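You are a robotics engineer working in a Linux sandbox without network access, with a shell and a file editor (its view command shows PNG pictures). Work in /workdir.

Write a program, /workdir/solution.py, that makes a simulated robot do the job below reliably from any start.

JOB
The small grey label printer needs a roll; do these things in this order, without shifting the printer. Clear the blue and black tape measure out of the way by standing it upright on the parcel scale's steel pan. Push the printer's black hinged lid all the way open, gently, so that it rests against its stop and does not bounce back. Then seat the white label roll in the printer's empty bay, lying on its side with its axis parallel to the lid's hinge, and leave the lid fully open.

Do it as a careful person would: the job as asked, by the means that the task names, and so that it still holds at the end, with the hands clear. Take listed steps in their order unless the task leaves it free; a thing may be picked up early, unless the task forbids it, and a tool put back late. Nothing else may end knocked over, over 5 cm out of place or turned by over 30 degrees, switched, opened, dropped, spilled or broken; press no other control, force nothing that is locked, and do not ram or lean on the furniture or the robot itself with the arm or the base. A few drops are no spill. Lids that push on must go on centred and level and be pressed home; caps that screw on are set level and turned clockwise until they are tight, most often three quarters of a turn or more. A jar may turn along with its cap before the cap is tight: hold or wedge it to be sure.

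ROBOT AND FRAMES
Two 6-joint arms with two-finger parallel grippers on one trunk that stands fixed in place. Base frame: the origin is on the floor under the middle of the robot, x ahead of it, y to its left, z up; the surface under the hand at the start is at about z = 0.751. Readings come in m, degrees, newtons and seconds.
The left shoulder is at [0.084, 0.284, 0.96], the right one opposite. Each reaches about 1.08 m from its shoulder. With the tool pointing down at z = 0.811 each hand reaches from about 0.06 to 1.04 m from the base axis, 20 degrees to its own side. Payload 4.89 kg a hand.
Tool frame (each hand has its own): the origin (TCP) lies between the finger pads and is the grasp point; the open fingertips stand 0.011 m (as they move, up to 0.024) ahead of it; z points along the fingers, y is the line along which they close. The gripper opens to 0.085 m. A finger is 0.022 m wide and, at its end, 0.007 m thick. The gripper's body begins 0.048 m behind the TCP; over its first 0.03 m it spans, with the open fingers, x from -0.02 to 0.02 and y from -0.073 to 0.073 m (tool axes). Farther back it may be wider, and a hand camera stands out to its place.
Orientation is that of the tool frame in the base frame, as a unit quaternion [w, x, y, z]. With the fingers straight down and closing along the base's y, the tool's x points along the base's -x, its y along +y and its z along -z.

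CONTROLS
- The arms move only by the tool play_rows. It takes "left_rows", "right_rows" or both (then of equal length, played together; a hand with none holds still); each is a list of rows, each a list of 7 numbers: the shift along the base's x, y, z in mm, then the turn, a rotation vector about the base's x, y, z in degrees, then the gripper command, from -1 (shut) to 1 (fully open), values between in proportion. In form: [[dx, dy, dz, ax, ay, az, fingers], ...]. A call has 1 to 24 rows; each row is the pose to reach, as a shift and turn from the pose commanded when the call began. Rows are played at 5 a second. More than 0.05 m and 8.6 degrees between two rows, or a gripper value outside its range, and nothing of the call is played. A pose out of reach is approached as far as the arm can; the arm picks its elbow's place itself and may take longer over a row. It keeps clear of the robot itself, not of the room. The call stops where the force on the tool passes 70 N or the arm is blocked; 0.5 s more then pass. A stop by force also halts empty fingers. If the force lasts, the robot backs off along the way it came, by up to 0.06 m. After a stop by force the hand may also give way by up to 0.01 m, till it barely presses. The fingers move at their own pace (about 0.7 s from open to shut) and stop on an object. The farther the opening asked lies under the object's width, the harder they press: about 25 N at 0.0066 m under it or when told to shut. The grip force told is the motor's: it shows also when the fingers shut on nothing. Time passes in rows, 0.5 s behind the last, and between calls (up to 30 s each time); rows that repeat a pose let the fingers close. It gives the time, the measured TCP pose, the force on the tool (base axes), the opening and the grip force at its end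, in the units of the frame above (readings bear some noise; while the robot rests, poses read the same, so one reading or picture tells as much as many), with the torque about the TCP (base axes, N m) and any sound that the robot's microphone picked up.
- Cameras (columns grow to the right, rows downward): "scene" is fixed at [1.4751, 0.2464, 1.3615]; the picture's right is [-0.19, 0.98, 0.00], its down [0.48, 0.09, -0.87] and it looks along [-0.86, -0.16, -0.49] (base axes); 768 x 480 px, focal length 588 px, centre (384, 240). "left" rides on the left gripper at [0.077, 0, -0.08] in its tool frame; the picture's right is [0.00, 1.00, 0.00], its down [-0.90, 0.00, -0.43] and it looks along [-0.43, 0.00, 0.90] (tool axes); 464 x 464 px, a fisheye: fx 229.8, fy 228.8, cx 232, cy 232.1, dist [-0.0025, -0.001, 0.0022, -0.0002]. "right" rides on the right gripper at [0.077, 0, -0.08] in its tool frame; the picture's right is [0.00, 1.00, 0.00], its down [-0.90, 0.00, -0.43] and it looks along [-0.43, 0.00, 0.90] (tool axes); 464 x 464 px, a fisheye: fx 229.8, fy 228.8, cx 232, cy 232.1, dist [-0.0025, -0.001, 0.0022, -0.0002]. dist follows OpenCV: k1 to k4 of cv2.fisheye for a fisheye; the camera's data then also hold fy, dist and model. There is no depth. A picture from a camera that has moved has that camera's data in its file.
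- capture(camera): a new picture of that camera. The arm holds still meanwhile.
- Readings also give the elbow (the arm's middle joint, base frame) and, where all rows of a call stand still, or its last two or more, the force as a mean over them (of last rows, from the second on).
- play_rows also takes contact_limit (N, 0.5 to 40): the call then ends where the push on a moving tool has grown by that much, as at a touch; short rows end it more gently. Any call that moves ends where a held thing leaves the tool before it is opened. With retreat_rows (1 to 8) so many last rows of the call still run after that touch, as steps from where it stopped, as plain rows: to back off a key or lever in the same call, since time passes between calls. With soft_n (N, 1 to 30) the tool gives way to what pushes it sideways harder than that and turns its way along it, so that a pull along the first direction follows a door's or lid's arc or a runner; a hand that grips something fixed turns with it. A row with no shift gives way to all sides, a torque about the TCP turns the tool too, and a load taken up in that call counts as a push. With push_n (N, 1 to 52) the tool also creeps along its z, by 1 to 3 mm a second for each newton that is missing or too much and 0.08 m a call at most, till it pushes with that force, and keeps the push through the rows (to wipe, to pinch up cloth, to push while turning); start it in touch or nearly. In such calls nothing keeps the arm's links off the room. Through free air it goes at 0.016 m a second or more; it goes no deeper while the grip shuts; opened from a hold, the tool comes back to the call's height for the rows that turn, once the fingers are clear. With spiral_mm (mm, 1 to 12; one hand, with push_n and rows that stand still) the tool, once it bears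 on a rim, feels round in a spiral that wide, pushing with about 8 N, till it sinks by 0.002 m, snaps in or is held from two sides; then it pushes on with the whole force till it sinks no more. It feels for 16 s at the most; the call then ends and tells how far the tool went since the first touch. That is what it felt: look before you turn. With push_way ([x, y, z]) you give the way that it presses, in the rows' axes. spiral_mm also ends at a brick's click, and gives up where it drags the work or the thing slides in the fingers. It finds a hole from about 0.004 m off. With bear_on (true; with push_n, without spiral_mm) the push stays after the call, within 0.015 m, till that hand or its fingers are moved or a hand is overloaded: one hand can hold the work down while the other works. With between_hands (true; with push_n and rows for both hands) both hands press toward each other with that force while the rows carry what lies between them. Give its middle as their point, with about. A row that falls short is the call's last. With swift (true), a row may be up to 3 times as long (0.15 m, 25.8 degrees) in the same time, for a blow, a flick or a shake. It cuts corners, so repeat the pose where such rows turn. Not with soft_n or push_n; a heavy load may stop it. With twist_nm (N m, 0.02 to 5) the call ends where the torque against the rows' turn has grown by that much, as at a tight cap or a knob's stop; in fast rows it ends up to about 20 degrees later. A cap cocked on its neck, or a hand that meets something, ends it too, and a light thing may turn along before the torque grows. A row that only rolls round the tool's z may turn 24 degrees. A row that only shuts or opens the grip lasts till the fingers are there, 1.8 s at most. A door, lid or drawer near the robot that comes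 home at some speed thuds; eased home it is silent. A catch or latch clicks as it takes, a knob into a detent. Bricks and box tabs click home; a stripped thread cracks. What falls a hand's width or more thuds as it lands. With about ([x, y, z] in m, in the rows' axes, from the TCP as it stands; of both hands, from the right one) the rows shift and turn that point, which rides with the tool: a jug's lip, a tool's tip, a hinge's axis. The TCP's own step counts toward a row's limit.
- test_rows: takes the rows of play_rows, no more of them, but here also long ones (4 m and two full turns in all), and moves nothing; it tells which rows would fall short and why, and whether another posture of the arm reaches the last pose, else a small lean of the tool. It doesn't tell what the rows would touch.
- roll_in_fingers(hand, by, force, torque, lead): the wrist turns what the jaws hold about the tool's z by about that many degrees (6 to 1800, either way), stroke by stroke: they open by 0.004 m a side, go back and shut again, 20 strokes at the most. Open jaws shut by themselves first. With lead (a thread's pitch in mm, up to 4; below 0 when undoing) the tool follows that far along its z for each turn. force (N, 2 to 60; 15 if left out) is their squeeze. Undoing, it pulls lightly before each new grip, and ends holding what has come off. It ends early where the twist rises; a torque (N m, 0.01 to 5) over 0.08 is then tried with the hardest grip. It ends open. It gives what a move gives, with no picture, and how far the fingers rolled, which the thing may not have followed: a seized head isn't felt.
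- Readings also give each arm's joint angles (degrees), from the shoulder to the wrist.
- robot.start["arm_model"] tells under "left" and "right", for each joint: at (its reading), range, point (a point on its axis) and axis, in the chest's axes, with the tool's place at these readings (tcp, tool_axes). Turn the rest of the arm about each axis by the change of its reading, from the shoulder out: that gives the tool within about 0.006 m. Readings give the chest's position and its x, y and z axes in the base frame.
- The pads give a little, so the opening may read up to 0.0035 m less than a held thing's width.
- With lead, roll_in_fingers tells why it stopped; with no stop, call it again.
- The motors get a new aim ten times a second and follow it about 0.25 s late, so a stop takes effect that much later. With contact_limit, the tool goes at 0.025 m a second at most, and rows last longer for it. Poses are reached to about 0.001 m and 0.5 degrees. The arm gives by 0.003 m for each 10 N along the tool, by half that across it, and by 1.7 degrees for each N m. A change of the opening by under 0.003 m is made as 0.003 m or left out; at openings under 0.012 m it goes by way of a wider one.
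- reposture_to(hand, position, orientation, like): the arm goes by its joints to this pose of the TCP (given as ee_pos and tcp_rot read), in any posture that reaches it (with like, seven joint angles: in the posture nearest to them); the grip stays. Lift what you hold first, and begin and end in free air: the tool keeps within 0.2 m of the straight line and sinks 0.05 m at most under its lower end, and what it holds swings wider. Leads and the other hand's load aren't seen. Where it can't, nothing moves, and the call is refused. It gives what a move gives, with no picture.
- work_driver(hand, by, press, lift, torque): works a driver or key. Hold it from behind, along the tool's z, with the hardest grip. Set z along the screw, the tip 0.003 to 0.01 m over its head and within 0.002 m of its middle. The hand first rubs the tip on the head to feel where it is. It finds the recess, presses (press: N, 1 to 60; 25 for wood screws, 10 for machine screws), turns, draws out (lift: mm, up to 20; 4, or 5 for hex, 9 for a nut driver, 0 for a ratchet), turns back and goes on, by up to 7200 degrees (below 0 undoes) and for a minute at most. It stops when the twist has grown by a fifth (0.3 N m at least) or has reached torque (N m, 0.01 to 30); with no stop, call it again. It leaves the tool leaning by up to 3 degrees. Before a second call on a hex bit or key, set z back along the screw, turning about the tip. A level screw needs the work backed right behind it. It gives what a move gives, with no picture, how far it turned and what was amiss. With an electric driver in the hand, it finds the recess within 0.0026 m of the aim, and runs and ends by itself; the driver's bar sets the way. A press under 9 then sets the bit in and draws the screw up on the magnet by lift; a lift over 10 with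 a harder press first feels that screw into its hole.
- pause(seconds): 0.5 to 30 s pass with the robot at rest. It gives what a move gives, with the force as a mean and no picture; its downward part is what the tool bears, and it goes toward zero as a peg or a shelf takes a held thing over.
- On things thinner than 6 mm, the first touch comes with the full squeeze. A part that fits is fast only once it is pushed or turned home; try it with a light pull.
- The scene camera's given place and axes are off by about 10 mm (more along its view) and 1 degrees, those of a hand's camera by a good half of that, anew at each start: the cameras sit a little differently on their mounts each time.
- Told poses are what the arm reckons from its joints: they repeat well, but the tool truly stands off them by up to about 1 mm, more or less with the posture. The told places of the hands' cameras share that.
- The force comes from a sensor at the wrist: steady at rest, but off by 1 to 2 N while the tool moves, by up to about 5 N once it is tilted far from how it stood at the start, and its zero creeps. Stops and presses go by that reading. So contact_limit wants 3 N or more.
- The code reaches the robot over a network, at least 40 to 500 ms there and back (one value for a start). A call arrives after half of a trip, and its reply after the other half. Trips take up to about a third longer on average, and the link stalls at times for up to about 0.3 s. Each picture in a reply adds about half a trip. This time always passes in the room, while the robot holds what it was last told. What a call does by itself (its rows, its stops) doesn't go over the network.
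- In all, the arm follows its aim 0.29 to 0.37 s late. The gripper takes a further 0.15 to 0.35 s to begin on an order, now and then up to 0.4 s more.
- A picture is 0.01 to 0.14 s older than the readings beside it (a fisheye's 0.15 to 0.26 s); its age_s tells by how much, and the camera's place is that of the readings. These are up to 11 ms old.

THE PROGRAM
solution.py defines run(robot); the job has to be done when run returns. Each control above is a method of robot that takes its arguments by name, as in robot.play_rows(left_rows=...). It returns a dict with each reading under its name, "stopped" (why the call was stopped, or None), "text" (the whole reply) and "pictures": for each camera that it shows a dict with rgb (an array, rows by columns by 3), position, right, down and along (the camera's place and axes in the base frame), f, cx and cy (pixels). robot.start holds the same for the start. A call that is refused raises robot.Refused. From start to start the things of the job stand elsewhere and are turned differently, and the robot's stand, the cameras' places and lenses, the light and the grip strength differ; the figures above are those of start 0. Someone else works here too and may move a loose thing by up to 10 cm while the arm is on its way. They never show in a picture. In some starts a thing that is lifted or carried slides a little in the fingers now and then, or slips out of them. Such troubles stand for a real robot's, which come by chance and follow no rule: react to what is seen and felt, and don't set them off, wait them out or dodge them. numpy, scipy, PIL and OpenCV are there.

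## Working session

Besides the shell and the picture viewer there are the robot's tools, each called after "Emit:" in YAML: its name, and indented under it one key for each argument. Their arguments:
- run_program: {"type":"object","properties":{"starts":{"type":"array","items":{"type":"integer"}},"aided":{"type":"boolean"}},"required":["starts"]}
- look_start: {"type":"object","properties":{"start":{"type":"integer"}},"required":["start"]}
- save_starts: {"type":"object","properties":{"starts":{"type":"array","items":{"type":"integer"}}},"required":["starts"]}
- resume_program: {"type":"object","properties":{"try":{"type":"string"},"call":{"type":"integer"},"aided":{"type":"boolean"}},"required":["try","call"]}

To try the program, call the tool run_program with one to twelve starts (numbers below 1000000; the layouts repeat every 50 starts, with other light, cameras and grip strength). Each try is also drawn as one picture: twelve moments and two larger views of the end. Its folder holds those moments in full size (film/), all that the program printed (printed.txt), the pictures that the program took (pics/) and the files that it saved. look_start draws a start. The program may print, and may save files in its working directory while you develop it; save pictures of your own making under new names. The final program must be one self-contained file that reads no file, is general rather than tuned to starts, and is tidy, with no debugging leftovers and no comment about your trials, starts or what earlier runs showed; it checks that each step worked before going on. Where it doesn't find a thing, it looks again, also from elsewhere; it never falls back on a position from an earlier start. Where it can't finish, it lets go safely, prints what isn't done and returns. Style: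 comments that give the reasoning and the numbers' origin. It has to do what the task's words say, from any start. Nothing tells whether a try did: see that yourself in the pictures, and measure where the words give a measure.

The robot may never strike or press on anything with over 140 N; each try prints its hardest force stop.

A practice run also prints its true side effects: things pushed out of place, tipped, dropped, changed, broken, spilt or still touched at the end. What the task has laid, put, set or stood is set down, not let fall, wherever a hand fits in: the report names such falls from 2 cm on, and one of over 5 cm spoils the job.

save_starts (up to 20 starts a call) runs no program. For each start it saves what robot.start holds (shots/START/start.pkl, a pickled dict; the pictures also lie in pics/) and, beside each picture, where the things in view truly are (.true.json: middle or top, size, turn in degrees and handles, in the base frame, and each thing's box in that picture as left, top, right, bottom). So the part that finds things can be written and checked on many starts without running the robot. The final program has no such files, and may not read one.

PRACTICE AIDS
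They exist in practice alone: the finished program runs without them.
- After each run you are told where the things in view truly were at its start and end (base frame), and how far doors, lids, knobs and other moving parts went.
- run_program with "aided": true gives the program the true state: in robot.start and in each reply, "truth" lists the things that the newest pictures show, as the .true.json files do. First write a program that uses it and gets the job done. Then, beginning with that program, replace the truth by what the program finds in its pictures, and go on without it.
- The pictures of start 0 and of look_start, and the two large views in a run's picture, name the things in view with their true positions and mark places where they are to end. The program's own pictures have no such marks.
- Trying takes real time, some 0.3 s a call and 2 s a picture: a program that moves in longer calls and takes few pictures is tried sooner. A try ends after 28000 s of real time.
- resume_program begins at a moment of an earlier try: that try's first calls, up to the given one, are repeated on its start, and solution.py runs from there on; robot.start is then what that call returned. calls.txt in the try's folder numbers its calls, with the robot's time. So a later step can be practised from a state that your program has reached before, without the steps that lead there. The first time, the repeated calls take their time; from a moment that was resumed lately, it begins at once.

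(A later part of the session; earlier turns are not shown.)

```bash
cd /workdir && ls && cat mk.sh && wc -l src/*.py && grep -n "def " src/e_plan.py src/f_job.py
```

```text
b1.py
brief.py
build.sh
calls.py
data.py
dev.py
e_tmp.py
ed.py
final_v1.py
final_v2.py
lidc.pkl
lidrows.pkl
m.png
mk.sh
mkdrop.py
mkreplay.py
mkresume.py
mont.py
o0.txt
o1.txt
off.py
pics
rec.py
rel.py
runs
shots
solution.py
src
src_v1
src_v10
src_v2
src_v3
src_v4
src_v5
src_v6
src_v7
src_v8
src_v9
start0
summ.py
summ2.py
t1.py
t10.py
t11.py
t12.py
t13.py
t14.py
t2.py
t20.py
t21.py
t22.py
t23.py
t24.py
t25.py
t26.py
t27.py
t28.py
t29.py
t3.py
t30.py
t31.py
t32.py
t33.py
t34.py
t4.py
t40.py
t41.py
t42.py
t43.py
t44.py
t45.py
t46.py
t47.py
t48.py
t49.py
t5.py
t50.py
t51.py
t52.py
t53.py
t54.py
t55.py
t56.py
t57.py
t58.py
t59.py
t6.py
t60.py
t61.py
t62.py
t63.py
t64.py
t65.py
t66.py
t67.py
t68.py
t68r.py
t69.py
t7.py
t70.py
t71.py
t72.py
t73.py
t74.py
t75.py
t8.py
t80.py
t81.py
t82.py
t83.py
t84.py
t85.py
t86.py
t87.py
t88.py
t89.py
t9.py
t90.py
t91.py
t92.py
t93.py
t94.py
t95.py
t96.py
t97.py
t98.py
t99.py
tapeset.py
v
#!/bin/bash
# ./mk.sh -> dev build; ./mk.sh final -> final build
P="src/a_head.py src/a_geom.py src/a_model.py src/b_see.py src/b_printer.py src/b_things.py src/c_arm.py src/d_move.py src/e_plan.py src/f_job.py"
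if [ "$1" = final ]; then cat $P | grep -v 'self\.note(' > solution.py; else cat $P src/z_dev.py $1 > solution.py; fi
python3 -m pyflakes solution.py 2>/dev/null || python3 -c "import ast;ast.parse(open('solution.py').read())"
    75 src/a_geom.py
     7 src/a_head.py
    64 src/a_model.py
   115 src/b_printer.py
   125 src/b_see.py
   207 src/b_things.py
   100 src/c_arm.py
   181 src/d_move.py
   190 src/e_plan.py
   453 src/f_job.py
   151 src/old_b_see.py
    14 src/x1.py
    28 src/x10.py
    10 src/x11.py
    19 src/x12.py
    22 src/x13.py
    10 src/x14.py
    19 src/x2.py
    25 src/x3.py
    22 src/x4.py
    18 src/x5.py
    41 src/x6.py
    11 src/x7.py
    12 src/x8.py
    33 src/x9.py
    42 src/x_common.py
    29 src/y1.py
    50 src/z_dev.py
  2073 total
src/e_plan.py:18:def tip(opening):
src/e_plan.py:23:def slant(tool):
src/e_plan.py:28:def viewpoints(target, distance, earlier):
src/e_plan.py:31:    def traits(look):
src/e_plan.py:42:def tape_grasps(tape):
src/e_plan.py:62:def pan_spots(pan, hold, rests):
src/e_plan.py:73:def tape_placings(hand, hold):
src/e_plan.py:79:def tape_stopovers(hand, hold):
src/e_plan.py:89:def roll_grasps(roll):
src/e_plan.py:104:def roll_placings(hand, hold):
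src/e_plan.py:117:def roll_pinches(printer, roll):
src/e_plan.py:132:def roll_stopovers(hand, hold):
src/e_plan.py:145:def rocked(printer, pinch, angle):
src/e_plan.py:149:def rib_levers(printer):
src/e_plan.py:166:def lid_hook(printer, side, flip, low, high, angle, inward):
src/e_plan.py:182:def lid_sweeps(printer):
src/f_job.py:10:    def __init__(self, robot):
src/f_job.py:23:    def view(self, camera=None):
src/f_job.py:27:    def look(self, target, distance, earlier, least=0.025):
src/f_job.py:35:    def find_printer(self):
src/f_job.py:52:    def choose_hand(self):
src/f_job.py:58:    def draw_back(self, hand):
src/f_job.py:65:    def survey(self):
src/f_job.py:87:    def check_printer(self, earlier):
src/f_job.py:103:    def find_pan(self):
src/f_job.py:114:    def locate(self, thing, likely):
src/f_job.py:136:    def remember(self, thing, frame):
src/f_job.py:142:    def plan(self, thing, grasps, placings, slack):
src/f_job.py:152:    def move(self, thing, frame, views, grasps, placings, put, stopovers):
src/f_job.py:173:    def last_look(self, thing, frame, views):
src/f_job.py:191:    def take(self, thing, frame, views, taking, width):
src/f_job.py:210:    def set_down(self, down, away):
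src/f_job.py:219:    def put_back(self, thing, taking):
src/f_job.py:231:    def let_go(self):
src/f_job.py:243:    def clear_tape(self):
src/f_job.py:255:    def unlatch(self):
src/f_job.py:284:    def find_gap(self, hook):
src/f_job.py:289:        def probe(angle):
src/f_job.py:302:    def sweep_lid(self, start):
src/f_job.py:331:    def open_lid(self):
src/f_job.py:349:    def lower_into_bay(self, seat, above):
src/f_job.py:367:    def stand_roll_up(self, roll):
src/f_job.py:386:    def look_into_bay(self):
src/f_job.py:394:    def seat_roll(self):
src/f_job.py:415:    def get_bearings(self):
src/f_job.py:423:    def see_through(self, step):
src/f_job.py:435:    def run(self):
src/f_job.py:452:def run(robot):
```

```bash
cd /workdir && cat src/f_job.py
```

```text
# ---------------------------------------------------------------- the job

TRIES = 20  # at one step; a thing that is moved or slips out costs one
TOUR = (-0.18, -0.33), (-0.5, -0.3), (-0.45, 0), (-0.15, 0.08), (0.1, 0), (-0.6, -0.55)  # looks (u, v) that cover the bench


class Job:
    def __init__(self, robot):
        self.robot, self.room = robot, Room()
        self.hands = left, right = [Hand(robot, side, self.room) for side in ("left", "right")]
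        left.other, right.other = right, left
        self.hand = left
        self.quirks = {name: Quirks() for name in ("scene", "left", "right")}
        self.tape, self.roll = Tape(), Roll()
        self.last_seen = {}  # by a loose thing's name: where it was last seen, put or lost
        self.missed_at = []  # frames at which a last look did not show the thing
        self.lid_touched = self.stop_felt = False

    # ------------------------------------------------------------ looking

    def view(self, camera=None):
        camera = camera or self.hand.side
        return View(self.robot.capture(camera=camera)["pictures"][camera], self.quirks[camera])

    def look(self, target, distance, earlier, least=0.025):
        """A view of the target, unlike those from the earlier poses; its own pose is added to them."""
        hand = self.hand
        hand.travel((place for farther in (0, 0.06, 0.12)
                     for _, (place,), _ in hand.ranked(viewpoints(target, distance + farther, earlier), least=least)[:16:4]), OPEN)
        earlier.append(hand.aim)
        return self.view()

    def find_printer(self):
        """A first guess of its frame, from the start's pictures or else from looks round high over the bench."""
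        views = {name: View(picture, self.quirks[name]) for name, picture in self.robot.start["pictures"].items()}
        lookouts = [(hand, shift((x, y * side, 1.25)) @ turn(Z, heading) @ turn(Y, -25) @ turn(Z, 90 * side) @ DOWN)
                    for heading in (20, -20) for hand, side, x, y in ((self.hands[1], -1, 0.45, 0.12), (self.hands[0], 1, 0.35, 0.15))]
        while True:
            # The hand cameras are nearer and better placed than the scene camera, so they go first.
            guesses = [(name != "scene", merit, frame) for name, view in views.items() for frame, merit in [spot_printer(view)] if merit]
            if guesses:
                self.room.printer = self.room.bench = max(guesses, key=lambda guess: guess[:2])[2]
                return
            if not lookouts:
                raise Failed("the printer is not to be seen")
            hand, place = lookouts.pop(0)
            hand.travel([place])
            views = {name: self.view(name) for name in (hand.side, "scene")}

    def choose_hand(self):
        """The arm nearer to the printer does the job; the other draws back."""
        rib = apply(self.room.printer, (RIB_U, 0, 0))
        self.hand = min(self.hands, key=lambda hand: np.linalg.norm(hand.arm.base - rib))
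        self.draw_back(self.hand.other)

    def draw_back(self, hand):
        """High up and out to its own side. Where there is no way, the hand may as well stay."""
        side = np.sign(hand.arm.base[1])
        rests = [(0.05 * (0.5 - y), [shift((x, side * y, 1.24)) @ DOWN], None) for x in (0.3, 0.42) for y in (0.2, 0.3, 0.4, 0.5)]
        with contextlib.suppress(Failed):
            hand.travel([rest for _, (rest,), _ in hand.ranked(rests, least=0.04)], OPEN)

    def survey(self):
        """Views from several sides fix the printer, and how the camera sits, to under a millimetre."""
        room = self.room
        room.things[Tape.name] = room.printer, (*LID[:4], 0, 0.08)  # until it is seen: anywhere on the lid
        views, places = [], []
        for aside, distance in ((0, 0.2), (0, 0.15), (-0.07, 0.13), (0.07, 0.13), (0, 0.13), (-0.05, 0.15), (0.05, 0.15), (0, 0.17)):
            view = self.look(apply(room.printer, (-0.16, aside, 0)), distance, places, least=0.03 if views else 0.05)
            view.quirks.mount[:] = 0  # each fit begins anew, so that a poor one does not mislead the next
            guess, merit = spot_printer(view)
            if not merit:  # glare can hide the keys
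                continue
            views.append(view)
            room.printer, fitting = fit_printer(views, guess, slice(0, 10))
            room.bench = room.printer
            self.note("survey", fitting)
            if fitting > 260:  # of 60 marks a view
                white = np.median([top_colour(view, room.printer) for view in views], 0)
                views[0].quirks.white = white / white.mean()
                room.swing_lid(0)
                return
        raise Failed("the printer's outline does not fit its pictures")

    def check_printer(self, earlier):
        """Looks whether the printer still stands where it did. Gives the view and the lid's angle."""
        room = self.room
        for least in 38, 38, 32, 28:  # of 60 marks; a roll that has fallen onto its top hides nearly half
            view = self.look(apply(room.printer, (-0.09, 0, 0.02)), 0.17, earlier)
            for guess in (room.printer, spot_printer(view, room.printer[2, 3])[0]):
                frame, fitting = (None, 0) if guess is None else fit_printer([view], guess, slice(7, 10))
                if fitting > least:
                    if abs(apply(frame - room.printer, corners(LID))).max() > 0.0015:  # less is this one view's error
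                        room.printer = frame
                    angle = lid_angle(view, frame)
                    room.swing_lid(angle)
                    self.note("check", fitting, angle)
                    return view, angle
        raise Failed("the printer's outline does not fit its pictures")

    def find_pan(self):
        room, places = self.room, []
        for u, v in ((-0.2, -0.33), (-0.3, -0.3), (-0.12, -0.3), (-0.2, -0.42), (-0.2, -0.2), (-0.35, -0.38), (-0.5, -0.3)):
            target = apply(room.bench, (u, v, PAN_UP - HINGE_UP))
            pan, merit = spot_pan(self.look(target, 0.27, places), target[2])
            self.note("pan", merit, frame=pan, name="scale platter")
            if merit > max(0.58 - 0.02 * len(places), 0.45):  # the steel mirrors the room, which can blot out half its outline
                room.pan, room.things["scale"] = pan, (pan, SCALE)
                return
        raise Failed("the scale's pan is not to be seen")

    def locate(self, thing, likely):
        """The thing's frame, and three views that agree on it.

        Looks where it was last, or else at the likely place, and then all over the bench.
        """
        room, overviews = self.room, []
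        last = self.last_seen.get(thing.name, likely)
        tour = apply(room.bench, [(u, v, -0.06) for u, v in TOUR])
        for target in (last, last, *tour) * 2:
            with contextlib.suppress(Failed):  # a place that the arm cannot look at is passed over
                views = [self.look(target, 0.22, overviews)]
                glimpse, places = thing.spot(views, room.floor, target, 0.35), overviews[-1:]
                self.note("glimpse", frame=glimpse, name=thing.name, views=views, thing=thing)
                while glimpse is not None and len(views) < 5:
                    views.append(self.look(glimpse[:3, 3], 0.14, places))
                    frame = thing.spot(views[-3:], room.floor, glimpse[:3, 3], 0.15) if len(views) > 2 else None
                    if len(views) > 2: self.note("found", frame=frame, name=thing.name, views=views[-3:], thing=thing)
                    if frame is not None:
                        self.remember(thing, frame)
                        return frame, views[-3:]
        raise Stuck("the %s is not to be seen" % thing.name)

    def remember(self, thing, frame):
        self.room.things[thing.name] = frame, thing.box
        self.last_seen[thing.name] = frame[:3, 3]

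    # ------------------------------------------------------------ taking and setting down

    def plan(self, thing, grasps, placings, slack):
        """The best way to take the thing that can end in one of the placings, or None."""
        hand, plans, holds = self.hand, [], set()
        for cost, taking, (hold, width) in hand.ranked(grasps, [thing.name], slack=slack):
            if hold.tobytes() not in holds and all(cost < total for total, _ in plans):
                holds.add(hold.tobytes())
                onward = hand.ranked(placings(hand, hold), (thing.name, "printer", "lid"), start=taking[1])
                plans += [(cost + more, (taking, width, placing, end)) for more, placing, end in onward[:1]]
        return min(plans, key=lambda plan: plan[0])[1] if plans else None

    def move(self, thing, frame, views, grasps, placings, put, stopovers):
        """One try at bringing the thing to its place. If no hold that it offers will do for that,
        it is laid down in a way that offers a better one. The caller looks what came of it."""
        hand, grasps = self.hand, list(grasps)
        # In a tight spot the hand, which feels its way in, gives up its margin and the 5 mm by which the balls overstate it.
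        for slack, (onward, put) in itertools.product((0, 0.007), ((placings, put), (stopovers, self.set_down))):
            plan = self.plan(thing, grasps, onward, slack)
            if plan:
                break
        else:
            raise Failed("the arm has no room or reach to take the %s" % thing.name)
        taking, width, placing, end = plan
        try:
            self.take(thing, frame, views, taking, width)
            hand.carry(placing[0])
            put(*placing[1:3])
            self.remember(thing, end)
        finally:
            if hand.load:
                self.put_back(thing, taking)

    def last_look(self, thing, frame, views):
        """Its frame as seen from just above, if it is still where the views showed it.

        From so near, the bay's walls hide it, and shade can make it melt into its background.
        So this look is left out in the bay, and where the thing was missed by it but found again.
        """
        room = self.room
        if box_gap(frame[:3, 3], room.printer, PRINTER) < -0.02 or any(apart(frame, place) < 0.005 for place in self.missed_at):
            return frame
        view = self.view()
        resting = abs(frame[2, 3] - thing.height(frame) - room.floor(frame[:3, 3])) < 1e-6
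        better = thing.refine([*views, view, view], frame, FINE, room.floor if resting else None)
        self.note("near", frame=better, name=thing.name, views=[view], thing=thing)
        if thing.merit(view, better) < 0.8 or apart(better, frame) > 0.008:
            self.missed_at.append(frame)
            raise Failed("the %s has moved" % thing.name)
        return better

    def take(self, thing, frame, views, taking, width):
        hand = self.hand
        hand.travel(taking[:1], OPEN)
        better = self.last_look(thing, frame, views)
        near, grasp, lifted = better @ inverse(frame) @ taking
        if hand.room_left([near, grasp, lifted], slack=0.01).min() < 0:  # a small turn swings the arm far
            near, grasp, lifted = shift((better - frame)[:3, 3]) @ taking
        hand.go(near)
        if not hand.touch(grasp, 0.005, 4) or apart(hand.pose, grasp) < 0.003:
            hand.set_grip(SHUT)
            hand.load = (inverse(grasp) @ better)[:3, 3], thing.radius, width
        self.note("grip", np.degrees(np.arccos(-grasp[2, 2])))
        if not hand.holds():
            hand.set_grip(OPEN)
            hand.go(near)
            raise Failed("the fingers did not get round the %s" % thing.name)
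        del self.room.things[thing.name]
        hand.go(lifted, 0.01)

    def set_down(self, down, away):
        """Lets go only once the thing is felt to stand."""
        hand = self.hand
        if not hand.touch(raised(-0.015, down), 0.002):
            raise Failed("nothing is felt under the load")
        self.note("down", (hand.pose - down)[2, 3])
        hand.set_grip(OPEN)
        hand.go(raised(max((hand.pose - down)[2, 3], 0), away))

    def put_back(self, thing, taking):
        """After a carry that failed: what is still held goes back where it was taken from."""
        hand = self.hand
        near, grasp, lifted = taking
        with contextlib.suppress(Failed):
            if hand.holds():
                hand.carry(lifted)
                self.set_down(grasp, near)
        self.let_go()
        under = hand.pose[:3, 3] * (1, 1, 0) + (self.room.floor(hand.pose[:3, 3]) + 0.04) * Z
        self.remember(thing, shift(under))

    def let_go(self):
        """Lowers what is still held onto whatever is under it, opens the fingers and draws them back."""
        hand = self.hand
        if hand.load:
            with contextlib.suppress(Failed):
                if hand.holds():
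                    hand.touch(raised(-0.3, hand.aim), 0.004)
            hand.set_grip(OPEN)
            hand.touch(hand.aim @ shift(-0.05 * Z), 0.005, 6)

    # ------------------------------------------------------------ the tape measure

    def clear_tape(self):
        room = self.room
        self.find_pan()
        tape, views = self.locate(self.tape, apply(room.printer, (-0.06, 0, 0.04)))
        # Within 18 degrees of upright it can only be standing on its foot; 45 mm is more than half its length.
        if tape[2, 2] > 0.95 and box_gap(tape[:3, 3], room.pan, (*PAN[:4], -1, 0.1)) < -0.045:
            return True
        self.move(self.tape, tape, views, tape_grasps(tape), tape_placings, self.set_down, tape_stopovers)
        return False

    # ------------------------------------------------------------ the lid

    def unlatch(self):
        """Prises the lid out of its catch, which then holds it ajar."""
        hand, room = self.hand, self.room
        _, (above, pinch, *_), _ = first(hand.ranked(rib_levers(room.printer), ("printer", "lid"), least=0), "take the lid by its rib")
        hand.travel([above], jaws(0.07))
        hand.touch(raised(0.004, pinch), 0.005, 4)
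        if not hand.touch(raised(-0.01, pinch), 0.001, 8 if self.lid_touched else 3):  # a lid left ajar is pressed shut first
            hand.go(above)
            raise Failed("the printer's top is not felt")
        error = (hand.pose - pinch)[2, 3] - (tip(RIB_LENGTH) - tip(hand.gap)) * pinch[2, 2]
        self.note("touch", error, np.degrees(np.arccos(-pinch[2, 2])))
        pinch = raised(error, pinch)
        if not self.lid_touched:  # touch gives the height better than pictures do
            rise = error - hand.gap * abs(pinch[2, 1])  # where the hand leans, the other finger touched first
            room.printer, room.bench = raised(rise, room.printer), raised(rise, room.bench)
        self.lid_touched = True
        for angle in ROCKS:
            far = raised(0.001, rocked(room.printer, pinch, angle))
            hand.go(pinch)
            hand.set_grip(SHUT)
            hand.play(line(pinch, far, step_turn=4.1) + [far] * 2 + [raised(0.003, far)] * 3)
            self.note("rocked")
            pull = hand.force[2]
            hand.set_grip(jaws(0.074))
            self.note("let go", hand.force[2] - pull)
            if hand.force[2] - pull < 4:  # a free lid follows that last lift with about 2 N; a caught one loads it with the printer's front
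                break
        hand.go(raised(0.024, far))

    def find_gap(self, hook):
        """Feels at three heights for the gap under the lid that is ajar. Leaves the fingertip's
        corner where it gets in deepest, and tells how deep that is."""
        hand = self.hand

        def probe(angle):
            hand.go(hook(angle, -0.002))
            hand.touch(hook(angle, 0.005), 0.0005)
            self.note("probe", angle, (hand.pose - hook(angle, 0))[:3, 3] @ (hook(angle, 1) - hook(angle, 0))[:3, 3])
            return (hand.pose - hook(angle, 0))[:3, 3] @ (hook(angle, 1) - hook(angle, 0))[:3, 3]

        depths = {angle: probe(angle) for angle in (LID_AJAR + 0.45, LID_AJAR - 0.45, LID_AJAR)}
        best, depth = max(depths, key=depths.get), depths[LID_AJAR]
        for _ in range(3):
            if depth < depths[best] - 0.0003:
                depth = probe(best)
        return depth

    def sweep_lid(self, start):
        """Gets a fingertip under the lid's edge at that angle, swings the lid up, and eases it against its stop."""
        hand, printer = self.hand, self.room.printer
        self.stop_felt = False
        _, _, hook = first(hand.ranked(lid_sweeps(printer), ("printer", "lid")), "lift the lid")
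        hand.travel([raised(0.035, hook(start, -0.012))], OPEN)
        hand.go(hook(start, -0.012))
        way = []
        if start == LID_AJAR:
            # The corner lifts the lid till that stays up by itself, and drops back to get a deeper hold in free air.
            depth = self.find_gap(hook)
            self.note("entry", depth, hook.args[1:3], np.ravel(hook.args[3:]))
            way = [hook(a, depth + np.interp(a, (5, 15, 45), (0, 0.001, 0.003))) for a in np.arange(start, LID_STAYS, 2)]
            way += [hook(LID_STAYS - back, depth + 0.002) for back in (2, 4, 6)]
            start = LID_STAYS - 8
        way += [hook(a, 0.012) for a in np.r_[start:LID_STOP - 5:2, LID_STOP - 5]]
        stopped = hand.play(way, contact_limit=6)
        self.note("arc %s" % stopped)
        if not stopped:
            free = hand.feel()
            for angle in np.arange(LID_STOP - 4.5, LID_STOP + 4, 0.5):
                hand.play([hook(angle, 0.012)] * 3)
                if (free - hand.force) @ printer[:3, 0] > 2:  # the printer would slide at 8 N
                    self.stop_felt = True
                    break
            self.note("stop", angle)
            hand.go(hook(LID_STOP - 5, 0.012), 0.002)
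        hand.go(hand.aim @ shift(-0.05 * Z))

    def open_lid(self):
        """A picture may be off by 8 degrees, so that the lid lies at its stop has to be felt as well."""
        places = []
        angle = self.check_printer(places)[1]
        if self.stop_felt and angle > LID_STOP - 10:
            return True
        while 15 < angle < 50 and len(places) < 4:  # it does not stay there by itself, but from straight above a shut lid can look so
            angle = self.check_printer(places)[1]
        shut = angle <= (15 if self.lid_touched else 50)
        if shut:
            self.room.swing_lid(0)
            self.unlatch()
        self.sweep_lid(LID_AJAR if shut else min(angle, LID_STOP) - 15)
        self.room.swing_lid(LID_STOP)
        return False

    # ------------------------------------------------------------ the roll

    def lower_into_bay(self, seat, above):
        """The side guides leave under 10 mm at each end; if the roll lands on one or on the rim, it is tried a little aside."""
        hand = self.hand
        hand.carry(above)
        for aside in ((0, 0), (0, 0.005), (0, -0.005), (-0.004, 0), (0.004, 0), (0, 0.012), (0, -0.012)):
            place = shift(self.room.printer[:3, :2] @ aside) @ seat
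            hand.go(raised(0.06, place), 0.01)
            hand.touch(place, 0.004, 3.5)
            self.note("seat", (hand.pose - seat)[2, 3])
            if (hand.pose - place)[2, 3] < 0.003:
                hand.set_grip(jaws(hand.gap + 0.004))  # the bay has no room for more
                hand.go(raised(0.045, place), 0.01)
                hand.go(above, grip=OPEN)
                return
        hand.go(raised(0.06, place), 0.01)
        hand.go(above)
        raise Failed("the roll does not go down into the bay")

    def stand_roll_up(self, roll):
        """A roll that has fallen into the bay askew gives no hold to take it out by until it stands on end."""
        hand = self.hand
        pinches = hand.ranked(roll_pinches(self.room.printer, roll), (Roll.name, "printer", "lid"))
        _, (near, pinch, up, over), _ = first(pinches, "get at the roll in the bay")
        hand.travel([near], OPEN)
        hand.touch(pinch, 0.004, 5)
        self.note("in", apart(hand.pose, pinch))
        if apart(hand.pose, pinch) > 0.005:
            hand.go(near)
            raise Failed("the fingers did not get round the roll")
        hand.set_grip(jaws(2 * ROLL_RADIUS - 0.003))  # lightly, so that it can swing
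        hand.touch(up, 0.004, 6)
        self.note("level", apart(hand.pose, up))
        hand.touch(over, 0.001)  # a harder push on a guide would turn the printer
        self.note("level", apart(hand.pose, over))
        hand.set_grip(OPEN)
        hand.go(hand.aim @ shift(-0.05 * Z), 0.01)

    def look_into_bay(self):
        """From three sides: whether the roll is seated; its frame, if it is in the bay at all; and the views."""
        places = []
        views = [self.check_printer(places)[0] for _ in range(3)]
        seated, roll = self.roll.in_bay(views, self.room.printer)
        self.note("bay", int(seated), frame=roll, name="roll", views=views, thing=self.roll)
        return seated, roll, views

    def seat_roll(self):
        room, roll = self.room, None
        if Roll.name in self.last_seen:  # after a try
            if box_gap(self.last_seen[Roll.name], room.printer, PRINTER) < 0.1:
                seated, roll, views = self.look_into_bay()
                if seated:
                    self.remember(self.roll, roll)
                    return True
            self.see_through(self.open_lid)  # what went wrong may have moved the lid or the printer
        if roll is None:
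            roll, views = self.locate(self.roll, apply(room.bench, (-0.5, -0.2, -0.03)))
        self.remember(self.roll, roll)
        off_seat = inverse(room.printer @ ROLL_SEATED) @ roll
        if apart(off_seat, np.eye(4)) < 0.045 and abs(off_seat[1, 0]) < 0.25 < abs(off_seat[0, 0]):  # in the bay, one end on a guide
            self.stand_roll_up(roll)
        else:
            self.move(self.roll, roll, views, roll_grasps(roll), roll_placings, self.lower_into_bay, roll_stopovers)
        return False

    # ------------------------------------------------------------ all of it

    def get_bearings(self):
        if self.room.printer is None:
            self.find_printer()
            self.note("first")
            self.choose_hand()
        self.survey()
        return True

    def see_through(self, step):
        """A step looks whether it is done and tells so; if it is not, it makes one try."""
        trouble = "it does not stay as it is put"
        for _ in range(TRIES):
            try:
                if step():
                    return
            except (Failed, self.robot.Refused) as mishap:
                trouble = str(mishap)
                self.note("TROUBLE %s" % trouble)
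        raise Stuck(trouble)

    def run(self):
        steps = [("stand the tape measure on the pan", self.clear_tape), ("open the lid", self.open_lid), ("seat the roll", self.seat_roll)]
        undone = {name for name, _ in steps}
        try:
            self.see_through(self.get_bearings)
            for name, step in steps + steps[1::-1]:  # at the end, the earlier steps must still hold
                undone.add(name)
                self.see_through(step)
                undone.remove(name)
        except Stuck as trouble:
            print("Giving up: %s. Not done: %s." % (trouble, "; ".join(name for name, _ in steps if name in undone)))
        with contextlib.suppress(self.robot.Refused):
            self.let_go()
            self.draw_back(self.hand)
        self.note("end")


def run(robot):
    Job(robot).run()
```

```bash
cd /workdir && cat src/a_head.py src/a_model.py src/e_plan.py
```

```text
"""Loads the label printer: the tape measure onto the scale, the lid open, the roll into the bay.

The printer is found by its two coloured keys and measured with a hand camera from several sides,
which also shows how that camera sits. The nearer arm does all the work. Every step begins with a
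look: if that shows it done, the next one follows; if not, it is tried from what is seen. So a
thing that was moved or has slipped out is simply found and taken again.
"""

# ---------------------------------------------------------------- the things and their sizes
# Sizes (m) are measured from hand camera pictures and by touch. The printer's frame has its origin
# in the middle of the hinge: u runs from the printer's front to the hinge, v along the hinge, z up.

BENCH_Z = 0.751  # about, in the base frame; the survey finds the true height
HINGE_UP, PAN_UP = 0.118, 0.061  # over the bench
TOP_Z, TOP_FRONT, TOP_REAR, TOP_HALF = 0.0055, -0.21, -0.1225, 0.0847  # the white top before the lid
LID_HALF = 0.0845
LID_AJAR, LID_STAYS, LID_STOP = 1.3, 66, 100  # degrees: the middle of the gap over its catch; where friction holds it; its stop
LID = (-0.1205, 0, -LID_HALF, LID_HALF, -0.005, 0.0045)
RIB_U, RIB_LENGTH = -0.1115, 0.06  # the low grip on the lid
BOARD = (-0.34, 0.04, -2, 0.33, -HINGE_UP, -0.115)  # the wood on which the printer and the scale stand
PAN = (-0.185, 0.185, -0.13, 0.13, -PAN_UP, 0)
SCALE, PANEL_Z = (-0.195, 0.195, -0.205, 0.135, -PAN_UP, 0), -0.015  # with the panel in front
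TAPE_FOOT, TAPE_THICK, TAPE_ACROSS = 0.0335, 0.032, 0.067
ROLL_RADIUS, ROLL_HALF = 0.04, 0.05
ROLL_SEATED, RAILS_Z = shift((-0.066, 0, -0.059)) @ turn(Z, 90), -0.085  # in the bay's cradle; the tops of that cradle's rails
PRINTER = (-0.212, 0.005, -0.085, 0.085, -0.115, TOP_Z)
PRINTER_PARTS = [
    (-0.212, TOP_REAR, -0.085, 0.085, -0.115, TOP_Z), (-0.19, -0.16, -0.06, 0.06, 0, 0.014),  # its front and keys
    (-0.285, -0.21, -0.065, 0.065, -0.115, -0.085),  # its tray
    (TOP_REAR, 0.005, -0.085, 0.085, -0.115, -0.045),  # the bay, up to the tops of the side guides
    (TOP_REAR, 0, -0.085, -0.077, -0.115, -0.005), (TOP_REAR, 0, 0.077, 0.085, -0.115, -0.005),  # its side walls
    (-0.008, 0.005, -0.085, 0.085, -0.115, -0.005)]  # its rear wall
# The printer has its fixed place on the packing bench, so the rest of the bench is known from it.
FURNITURE = [
    ("lamp post", (-0.395, -0.36, 0.224, 2, -0.12, 1.5)),  # widened outward, so that no arm reaches round behind it
    ("lamp switch", (-0.433, -0.395, 0.209, 0.267, 0.232, 0.32)),
    ("shut carton", (0.06, 0.30, -0.635, -0.165, -0.118, 0.133)),
    ("open carton", (-0.34, 0.03, -1.15, -0.56, -0.115, 0.235)),
    ("lamp boxes", (-0.45, -0.36, -1.1, -0.484, -0.118, 0.11)),
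    ("socket", (-0.175, -0.065, 0.215, 0.31, -0.115, 0.02)),
    ("bench", (-0.78, 0.42, -2, 0.33, -0.2, -0.115))]


class Room:
    """What the arms have to keep clear of, and what loose things may rest on."""

    def __init__(self):
        self.bench = None  # the printer's frame as first found; it stays if the printer is nudged
        self.printer = None
        self.pan = None
        self.things = {}  # name: (frame, box)

    def swing_lid(self, angle):
        self.things["lid"] = self.printer @ turn(Y, angle if angle > 10 else 0), (*LID[:5], 0.015)  # with its rib

    def obstacles(self):
        if self.bench is None:
            return [("anything on the bench", np.eye(4), (0.2, 2, -2, 2, 0, 1.11))]
        return ([(name, self.bench, box) for name, box in FURNITURE] + [("printer", self.printer, box) for box in PRINTER_PARTS]
                + [(name, *thing) for name, thing in self.things.items()])

    def clearance(self, points):
        return np.min([box_gap(points, frame, box) for _, frame, box in self.obstacles()], 0)

    def floor(self, points):
        """The height of the top that lies under each point."""
        height = np.full(points.shape[:-1], self.bench[2, 3] - HINGE_UP)
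        for frame, box in ((self.bench, BOARD), (self.pan, (*SCALE[:5], PANEL_Z)), (self.pan, PAN), (self.printer, PRINTER)):
            if frame is not None:
                height = np.where(box_gap(points, frame, (*box[:4], -9, 9)) < 0, frame[2, 3] + box[5], height)
        return height


# ---------------------------------------------------------------- ways to take hold
# Each generator yields (dislike, poses, note). The dislike is counted against the room, in metres,
# that the poses leave round the arm; the note tells the caller what was chosen.

DOWN = turn(Y, 180)  # fingers down, closing along y
HAND_EYE = (0.077, 0, -0.08)
FINGERTIP_HALF = 0.011
PALM = grid(np.linspace(-0.03, 0.03, 13), [0], -0.057)  # between the fingers, as the hand camera shows it
FULCRUM = RIB_U - 0.0175  # safely on the white top, with the finger still beside the rib
ROCKS = 14, 20  # degrees of rocking over it: these lift the rib by 4 and 6 mm, and the catch lets go at 3
# The bay is too narrow for the gripper's links, so the roll is let go half-way in and slides the rest
# of the way into its cradle. With the fingertips 15 mm past its middle, it may slide a little unharmed.
ROLL_PAST, ROLL_RELEASE = 0.015, (-0.062, 0, -0.0023)


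def tip(opening):
    """How far the fingertips stand ahead of the TCP: they swing on links 57 mm long."""
    return np.sqrt(0.0571 ** 2 - (opening / 2 - 0.005) ** 2) - 0.0325


def slant(tool):
    """0 with the fingers straight down, 1 with them level."""
    return 1 + tool[2, 2]


def viewpoints(target, distance, earlier):
    """Poses from which the hand camera sees the target clear of the fingers: the more upright,
    and the less like the earlier poses, the better."""
    def traits(look):
        return np.r_[0.3 * look[:3, 0], 0.6 * look[:3, 2], 1.2 * unit(apply(look, HAND_EYE) - target)]

    known = [traits(look) for look in earlier]
    leans = [np.eye(4)] + [turn(apply(turn(Z, way), X), lean) for lean in (12, 24, 36) for way in range(0, 360, 30)]
    for lean, yaw in itertools.product(leans, range(0, 360, 30)):
        look = shift(target) @ lean @ turn(Z, yaw) @ DOWN @ shift((0.25 * distance - 0.06, 0, -distance))
        new = np.linalg.norm(traits(look) - known, axis=1).min() if known else 0
        yield 0.05 * slant(look) - 0.04 * min(new, 1.2), [look], None


def tape_grasps(tape):
    """By its two flat faces, the hand leaning freely in their plane; where that fails, across its rim.

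    A tilt out of that plane, which only long reaches need, tips it over its foot's edge into
    line with the pads. The note is the hold: the tool's pose in its frame, and the width.
    """
    for flip, lean in itertools.product((0, 180), range(-180, 180, 5)):
        hold = turn(Y, lean) @ shift(0.008 * Z) @ turn(Z, flip) @ DOWN
        for tilt in range(-18, 19, 3) if tape[2, 2] > 0.99 and abs(lean) <= 40 else [0]:
            grasp = tape @ about((0, -0.014 * np.sign(tilt), 0.008 - TAPE_FOOT), turn(X, tilt)) @ hold
            eased = about(grasp[:3, 3], turn(tape[:3, 0], 5 * np.sign(tilt))) @ grasp
            yield 0.001 * abs(tilt) + 0.02 * slant(grasp), [eased @ shift(-0.055 * Z), grasp, raised(0.025, eased)], (hold, TAPE_THICK)
    spans = shift((-0.001, 0, -0.005)), turn(Y, 90)  # from end to end; from foot to top
    for span, flip, lean, back in itertools.product(spans, (90, 270), range(-180, 180, 8), (0.009, 0.016)):
        hold = span @ turn(X, lean) @ shift(back * Z) @ turn(Z, flip) @ DOWN
        for tilt in range(-16, 17, 8) if slant(tape @ hold) < 0.5 else ():
            grasp = tape @ hold @ about((back + 0.004) * Z, turn(X, tilt))
            yield 0.09 + 2 * back + 0.002 * abs(tilt), [grasp @ shift(-0.055 * Z), grasp, raised(0.025, grasp)], (hold, TAPE_ACROSS)


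def pan_spots(pan, hold, rests):
    """The tape measure's frames well inside the pan, facing any way, and the poses that set it down so."""
    for rest, yaw in itertools.product(rests, range(0, 360, 20)):
        middle = pan @ turn(Z, yaw) @ shift(Tape.height(rest) * Z) @ rest
        for x, y in itertools.product(np.linspace(-0.09, 0.09, 5), np.linspace(-0.05, 0.05, 3)):
            tape = shift(pan[:3, :2] @ (x, y)) @ middle
            down = tape @ hold
            if slant(down) < 0.85:
                yield tape, [raised(0.03, down), down, down @ shift(-0.07 * Z)]


def tape_placings(hand, hold):
    """Upright, the nearer the pan's middle the better."""
    for tape, poses in pan_spots(hand.room.pan, hold, Tape.rests[:1]):
        yield 0.1 * np.hypot(*(tape - hand.room.pan)[:2, 3]) + 0.02 * slant(poses[1]), poses, tape


def tape_stopovers(hand, hold):
    """On a side, so that the next hold can stand it up: near the arm, and with its top toward
    the free room between the shoulder and the printer."""
    free = (hand.arm.base + hand.room.printer[:3, 3]) / 2
    for tape, poses in pan_spots(hand.room.pan, hold, Tape.rests[1:]):
        far = np.hypot(*(tape[:3, 3] - hand.arm.base)[:2])
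        off = np.arccos(unit(tape[:2, 2]) @ unit((free - tape[:3, 3])[:2]))
        yield far + 0.15 * off + 0.02 * slant(poses[1]), poses, tape


def roll_grasps(roll):
    """Across the roll, the fingertips past its axis. Where its middle is out of reach it is taken toward
    one end, though not the lower one. A level roll would spring out of a hold with the very tips."""
    frames = [roll @ turn(Z, end) @ turn(X, spin) for end in (0, 180) for spin in range(0, 360, 5)]
    grips = [(along, ROLL_PAST) for along in (0, 0.018, 0.036)] + [(0.036, 0.006)] * int(abs(roll[2, 0]) > 0.25)
    for (along, past), flip, lean in itertools.product(grips, (0, 180), range(-84, 85, 6)):
        hold = shift(along * X) @ turn(Y, lean) @ DOWN @ shift((past - tip(2 * ROLL_RADIUS)) * Z) @ turn(Z, flip)
        if box_gap(PALM, inverse(hold), Roll.box).min() < 0:
            continue
        dislike = 0.0006 * abs(lean) + 2 * along + 5 * (ROLL_PAST - past)
        for grasp in [frame @ hold for frame in frames if frame[2, 0] > -0.1]:
            if slant(grasp) < 0.6:
                yield dislike + 0.06 * slant(grasp), [grasp @ shift(-0.07 * Z), grasp, raised(0.03, grasp)], (hold, 2 * ROLL_RADIUS)


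def roll_placings(hand, hold):
    """As deep into the bay as the gripper fits, which needs a square hold on the roll's middle.

    The hand leans to the front, away from the open lid, and lines the roll up before it is over the bay.
    Where the elbow needs more room, it leans farther, turning about the bay's front edge.
    """
    printer = hand.room.printer
    for way, more in itertools.product((90, -90), (0, 4, 8)) if slant(hold) < 0.05 and abs(hold[0, 3]) < 0.01 else ():
        seat = printer @ about((TOP_REAR, 0, TOP_Z), turn(Y, -more)) @ shift(ROLL_RELEASE) @ turn(Y, -13) @ turn(Z, way) @ hold
        before, above = (shift(back * printer[:3, 0]) @ raised(0.09, seat) for back in (-0.11, -0.012))
        yield 0.003 * more, [before, seat, above], printer @ ROLL_SEATED


def roll_pinches(printer, roll):
    """A roll that sticks between the side guides offers only the rim of its upper end. It swings in that pinch,
    so it is drawn up and over till it stands on the cradle's rails.

    By touch, the open gripper fits in only when it leans 14 degrees to the front, and the less deep the more it leans aside.
    """
    _, v, z = apply(inverse(printer) @ roll, np.sign(roll[2, 0]) * (ROLL_HALF - 0.004) * X)
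    rise = RAILS_Z + 2 * ROLL_HALF + 0.003 - z
    for flip, lean in itertools.product((90, 270), range(-30, 31, 10)):
        tips = -0.059, v, max(z - 0.008, 0.0003 * abs(lean) - 0.016)
        pinch = shift(tips) @ turn(X, lean) @ turn(Y, -14) @ turn(Z, flip) @ DOWN @ shift(-tip(JAW) * Z)
        poses = pinch @ shift(-0.07 * Z), pinch, shift((-0.002, 0, rise)) @ pinch, shift((-0.005, -v, rise)) @ pinch
        yield 0.0005 * abs(lean), printer @ poses, None


def roll_stopovers(hand, hold):
    """On its side on the free mat before the printer and the scale, or behind the printer: at the
    nearest place where a fairly upright hand can take it again."""
    room = hand.room
    for u, v in (-0.55, -0.3), (-0.55, -0.2), (-0.55, -0.1), (-0.38, 0.02), (0.18, 0.03):
        spot = apply(room.bench, (u, v, ROLL_RADIUS - HINGE_UP))
        way, reaching = apart(shift(spot), room.things[Roll.name][0]), turn(unit(np.cross(spot - hand.arm.base, Z)), 12)
        for yaw in range(0, 360, 15):
            roll = shift(spot) @ turn(Z, yaw)
            down, again = roll @ hold, about(spot, reaching) @ roll @ DOWN
            yield 0.2 * way + 0.06 * slant(down), [raised(0.035, down), down, down @ shift(-0.08 * Z), again], roll


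def rocked(printer, pinch, angle):
    return printer @ about((FULCRUM, 0, TOP_Z + 0.009), turn(Y, -angle)) @ inverse(printer) @ pinch


def rib_levers(printer):
    """The rib pinched by its ends, one fingertip's front corner resting on the white top before the lid.

    Rocking over that corner prises the lid up against the printer's own body. A plain pull would
    lift the printer where the catch holds more than the printer's 14 N.
    """
    stances = (8, 4, 0), (8, 8, 0), (8, 12, 0), (8, 15, 0), (8, 18, 0.5), (10, 21, 1), (12, 24, 1), (14, 27, 1)
    for side, (yaw, tilt, lean) in itertools.product((1, -1), stances):
        attitude = turn(X, side * lean) @ turn(Z, side * yaw) @ turn(Y, -tilt) @ DOWN
        corner = apply(attitude, (FINGERTIP_HALF, side * 0.032, tip(RIB_LENGTH) + 0.001))
        u = FULCRUM - corner[0]
        for flip in (0, 180):
            pinch = printer @ shift((u, side * (u - RIB_U) * np.tan(np.radians(yaw)), TOP_Z - corner[2])) @ attitude @ turn(Z, flip)
            far = rocked(printer, pinch, ROCKS[-1])
            yield 0.0008 * abs(tilt - 12) + 0.004 * (yaw - 8), [raised(0.025, pinch), pinch, far, raised(0.025, far)], None


def lid_hook(printer, side, flip, low, high, angle, inward):
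    """The open gripper astride the lid's side, a corner of the lower fingertip under the lid and so
    far in from its edge. As the lid rises the hand leans over, swings round to the front, and rolls
    to lay the finger flat against the lid and to keep the upper finger off it.

    low and high are its yaw and lean with the lid half open and upright.
    """
    yaw = np.interp(angle, (45, 90), (low[0], high[0]))
    lean = np.interp(angle, (5, 15, 45, 90), (48, low[1], low[1], high[1]))
    roll = np.interp(angle, (10, 40, 90), (35, 0, -20))
    attitude = turn(Z, -side * yaw) @ turn(X, side * lean) @ turn(Z, side * roll) @ DOWN
    corner = np.array([FINGERTIP_HALF, -side * JAW / 2, tip(JAW)])
    at = apply(turn(Y, angle), (-0.110, side * (inward - LID_HALF), -TOP_Z))
    return printer @ shift(at) @ attitude @ shift(-corner) @ turn(Z, flip)


def lid_sweeps(printer):
    """From either side. The more squarely from the side, the deeper the corner gets into the gap;
    the flatter the finger, the less it wedges the printer aside."""
    highs = (60, 45), (75, 50), (82, 58), (85, 66)
    for side, flip, yaw, lean, high in itertools.product((1, -1), (0, 180), range(45, 71, 5), (48, 54, 60), highs):
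        hook = functools.partial(lid_hook, printer, side, flip, (yaw, lean), high)
        poses = [raised(0.035, hook(0, -0.012)), hook(0, 0), hook(15, 0.003), hook(50, 0.012), hook(LID_STOP + 3, 0.012),
                 hook(LID_STOP - 5, 0.012) @ shift(-0.05 * Z)]
        yield 0.0005 * (yaw - lean) + 0.0002 * abs(high[0] - 75), poses, hook
```

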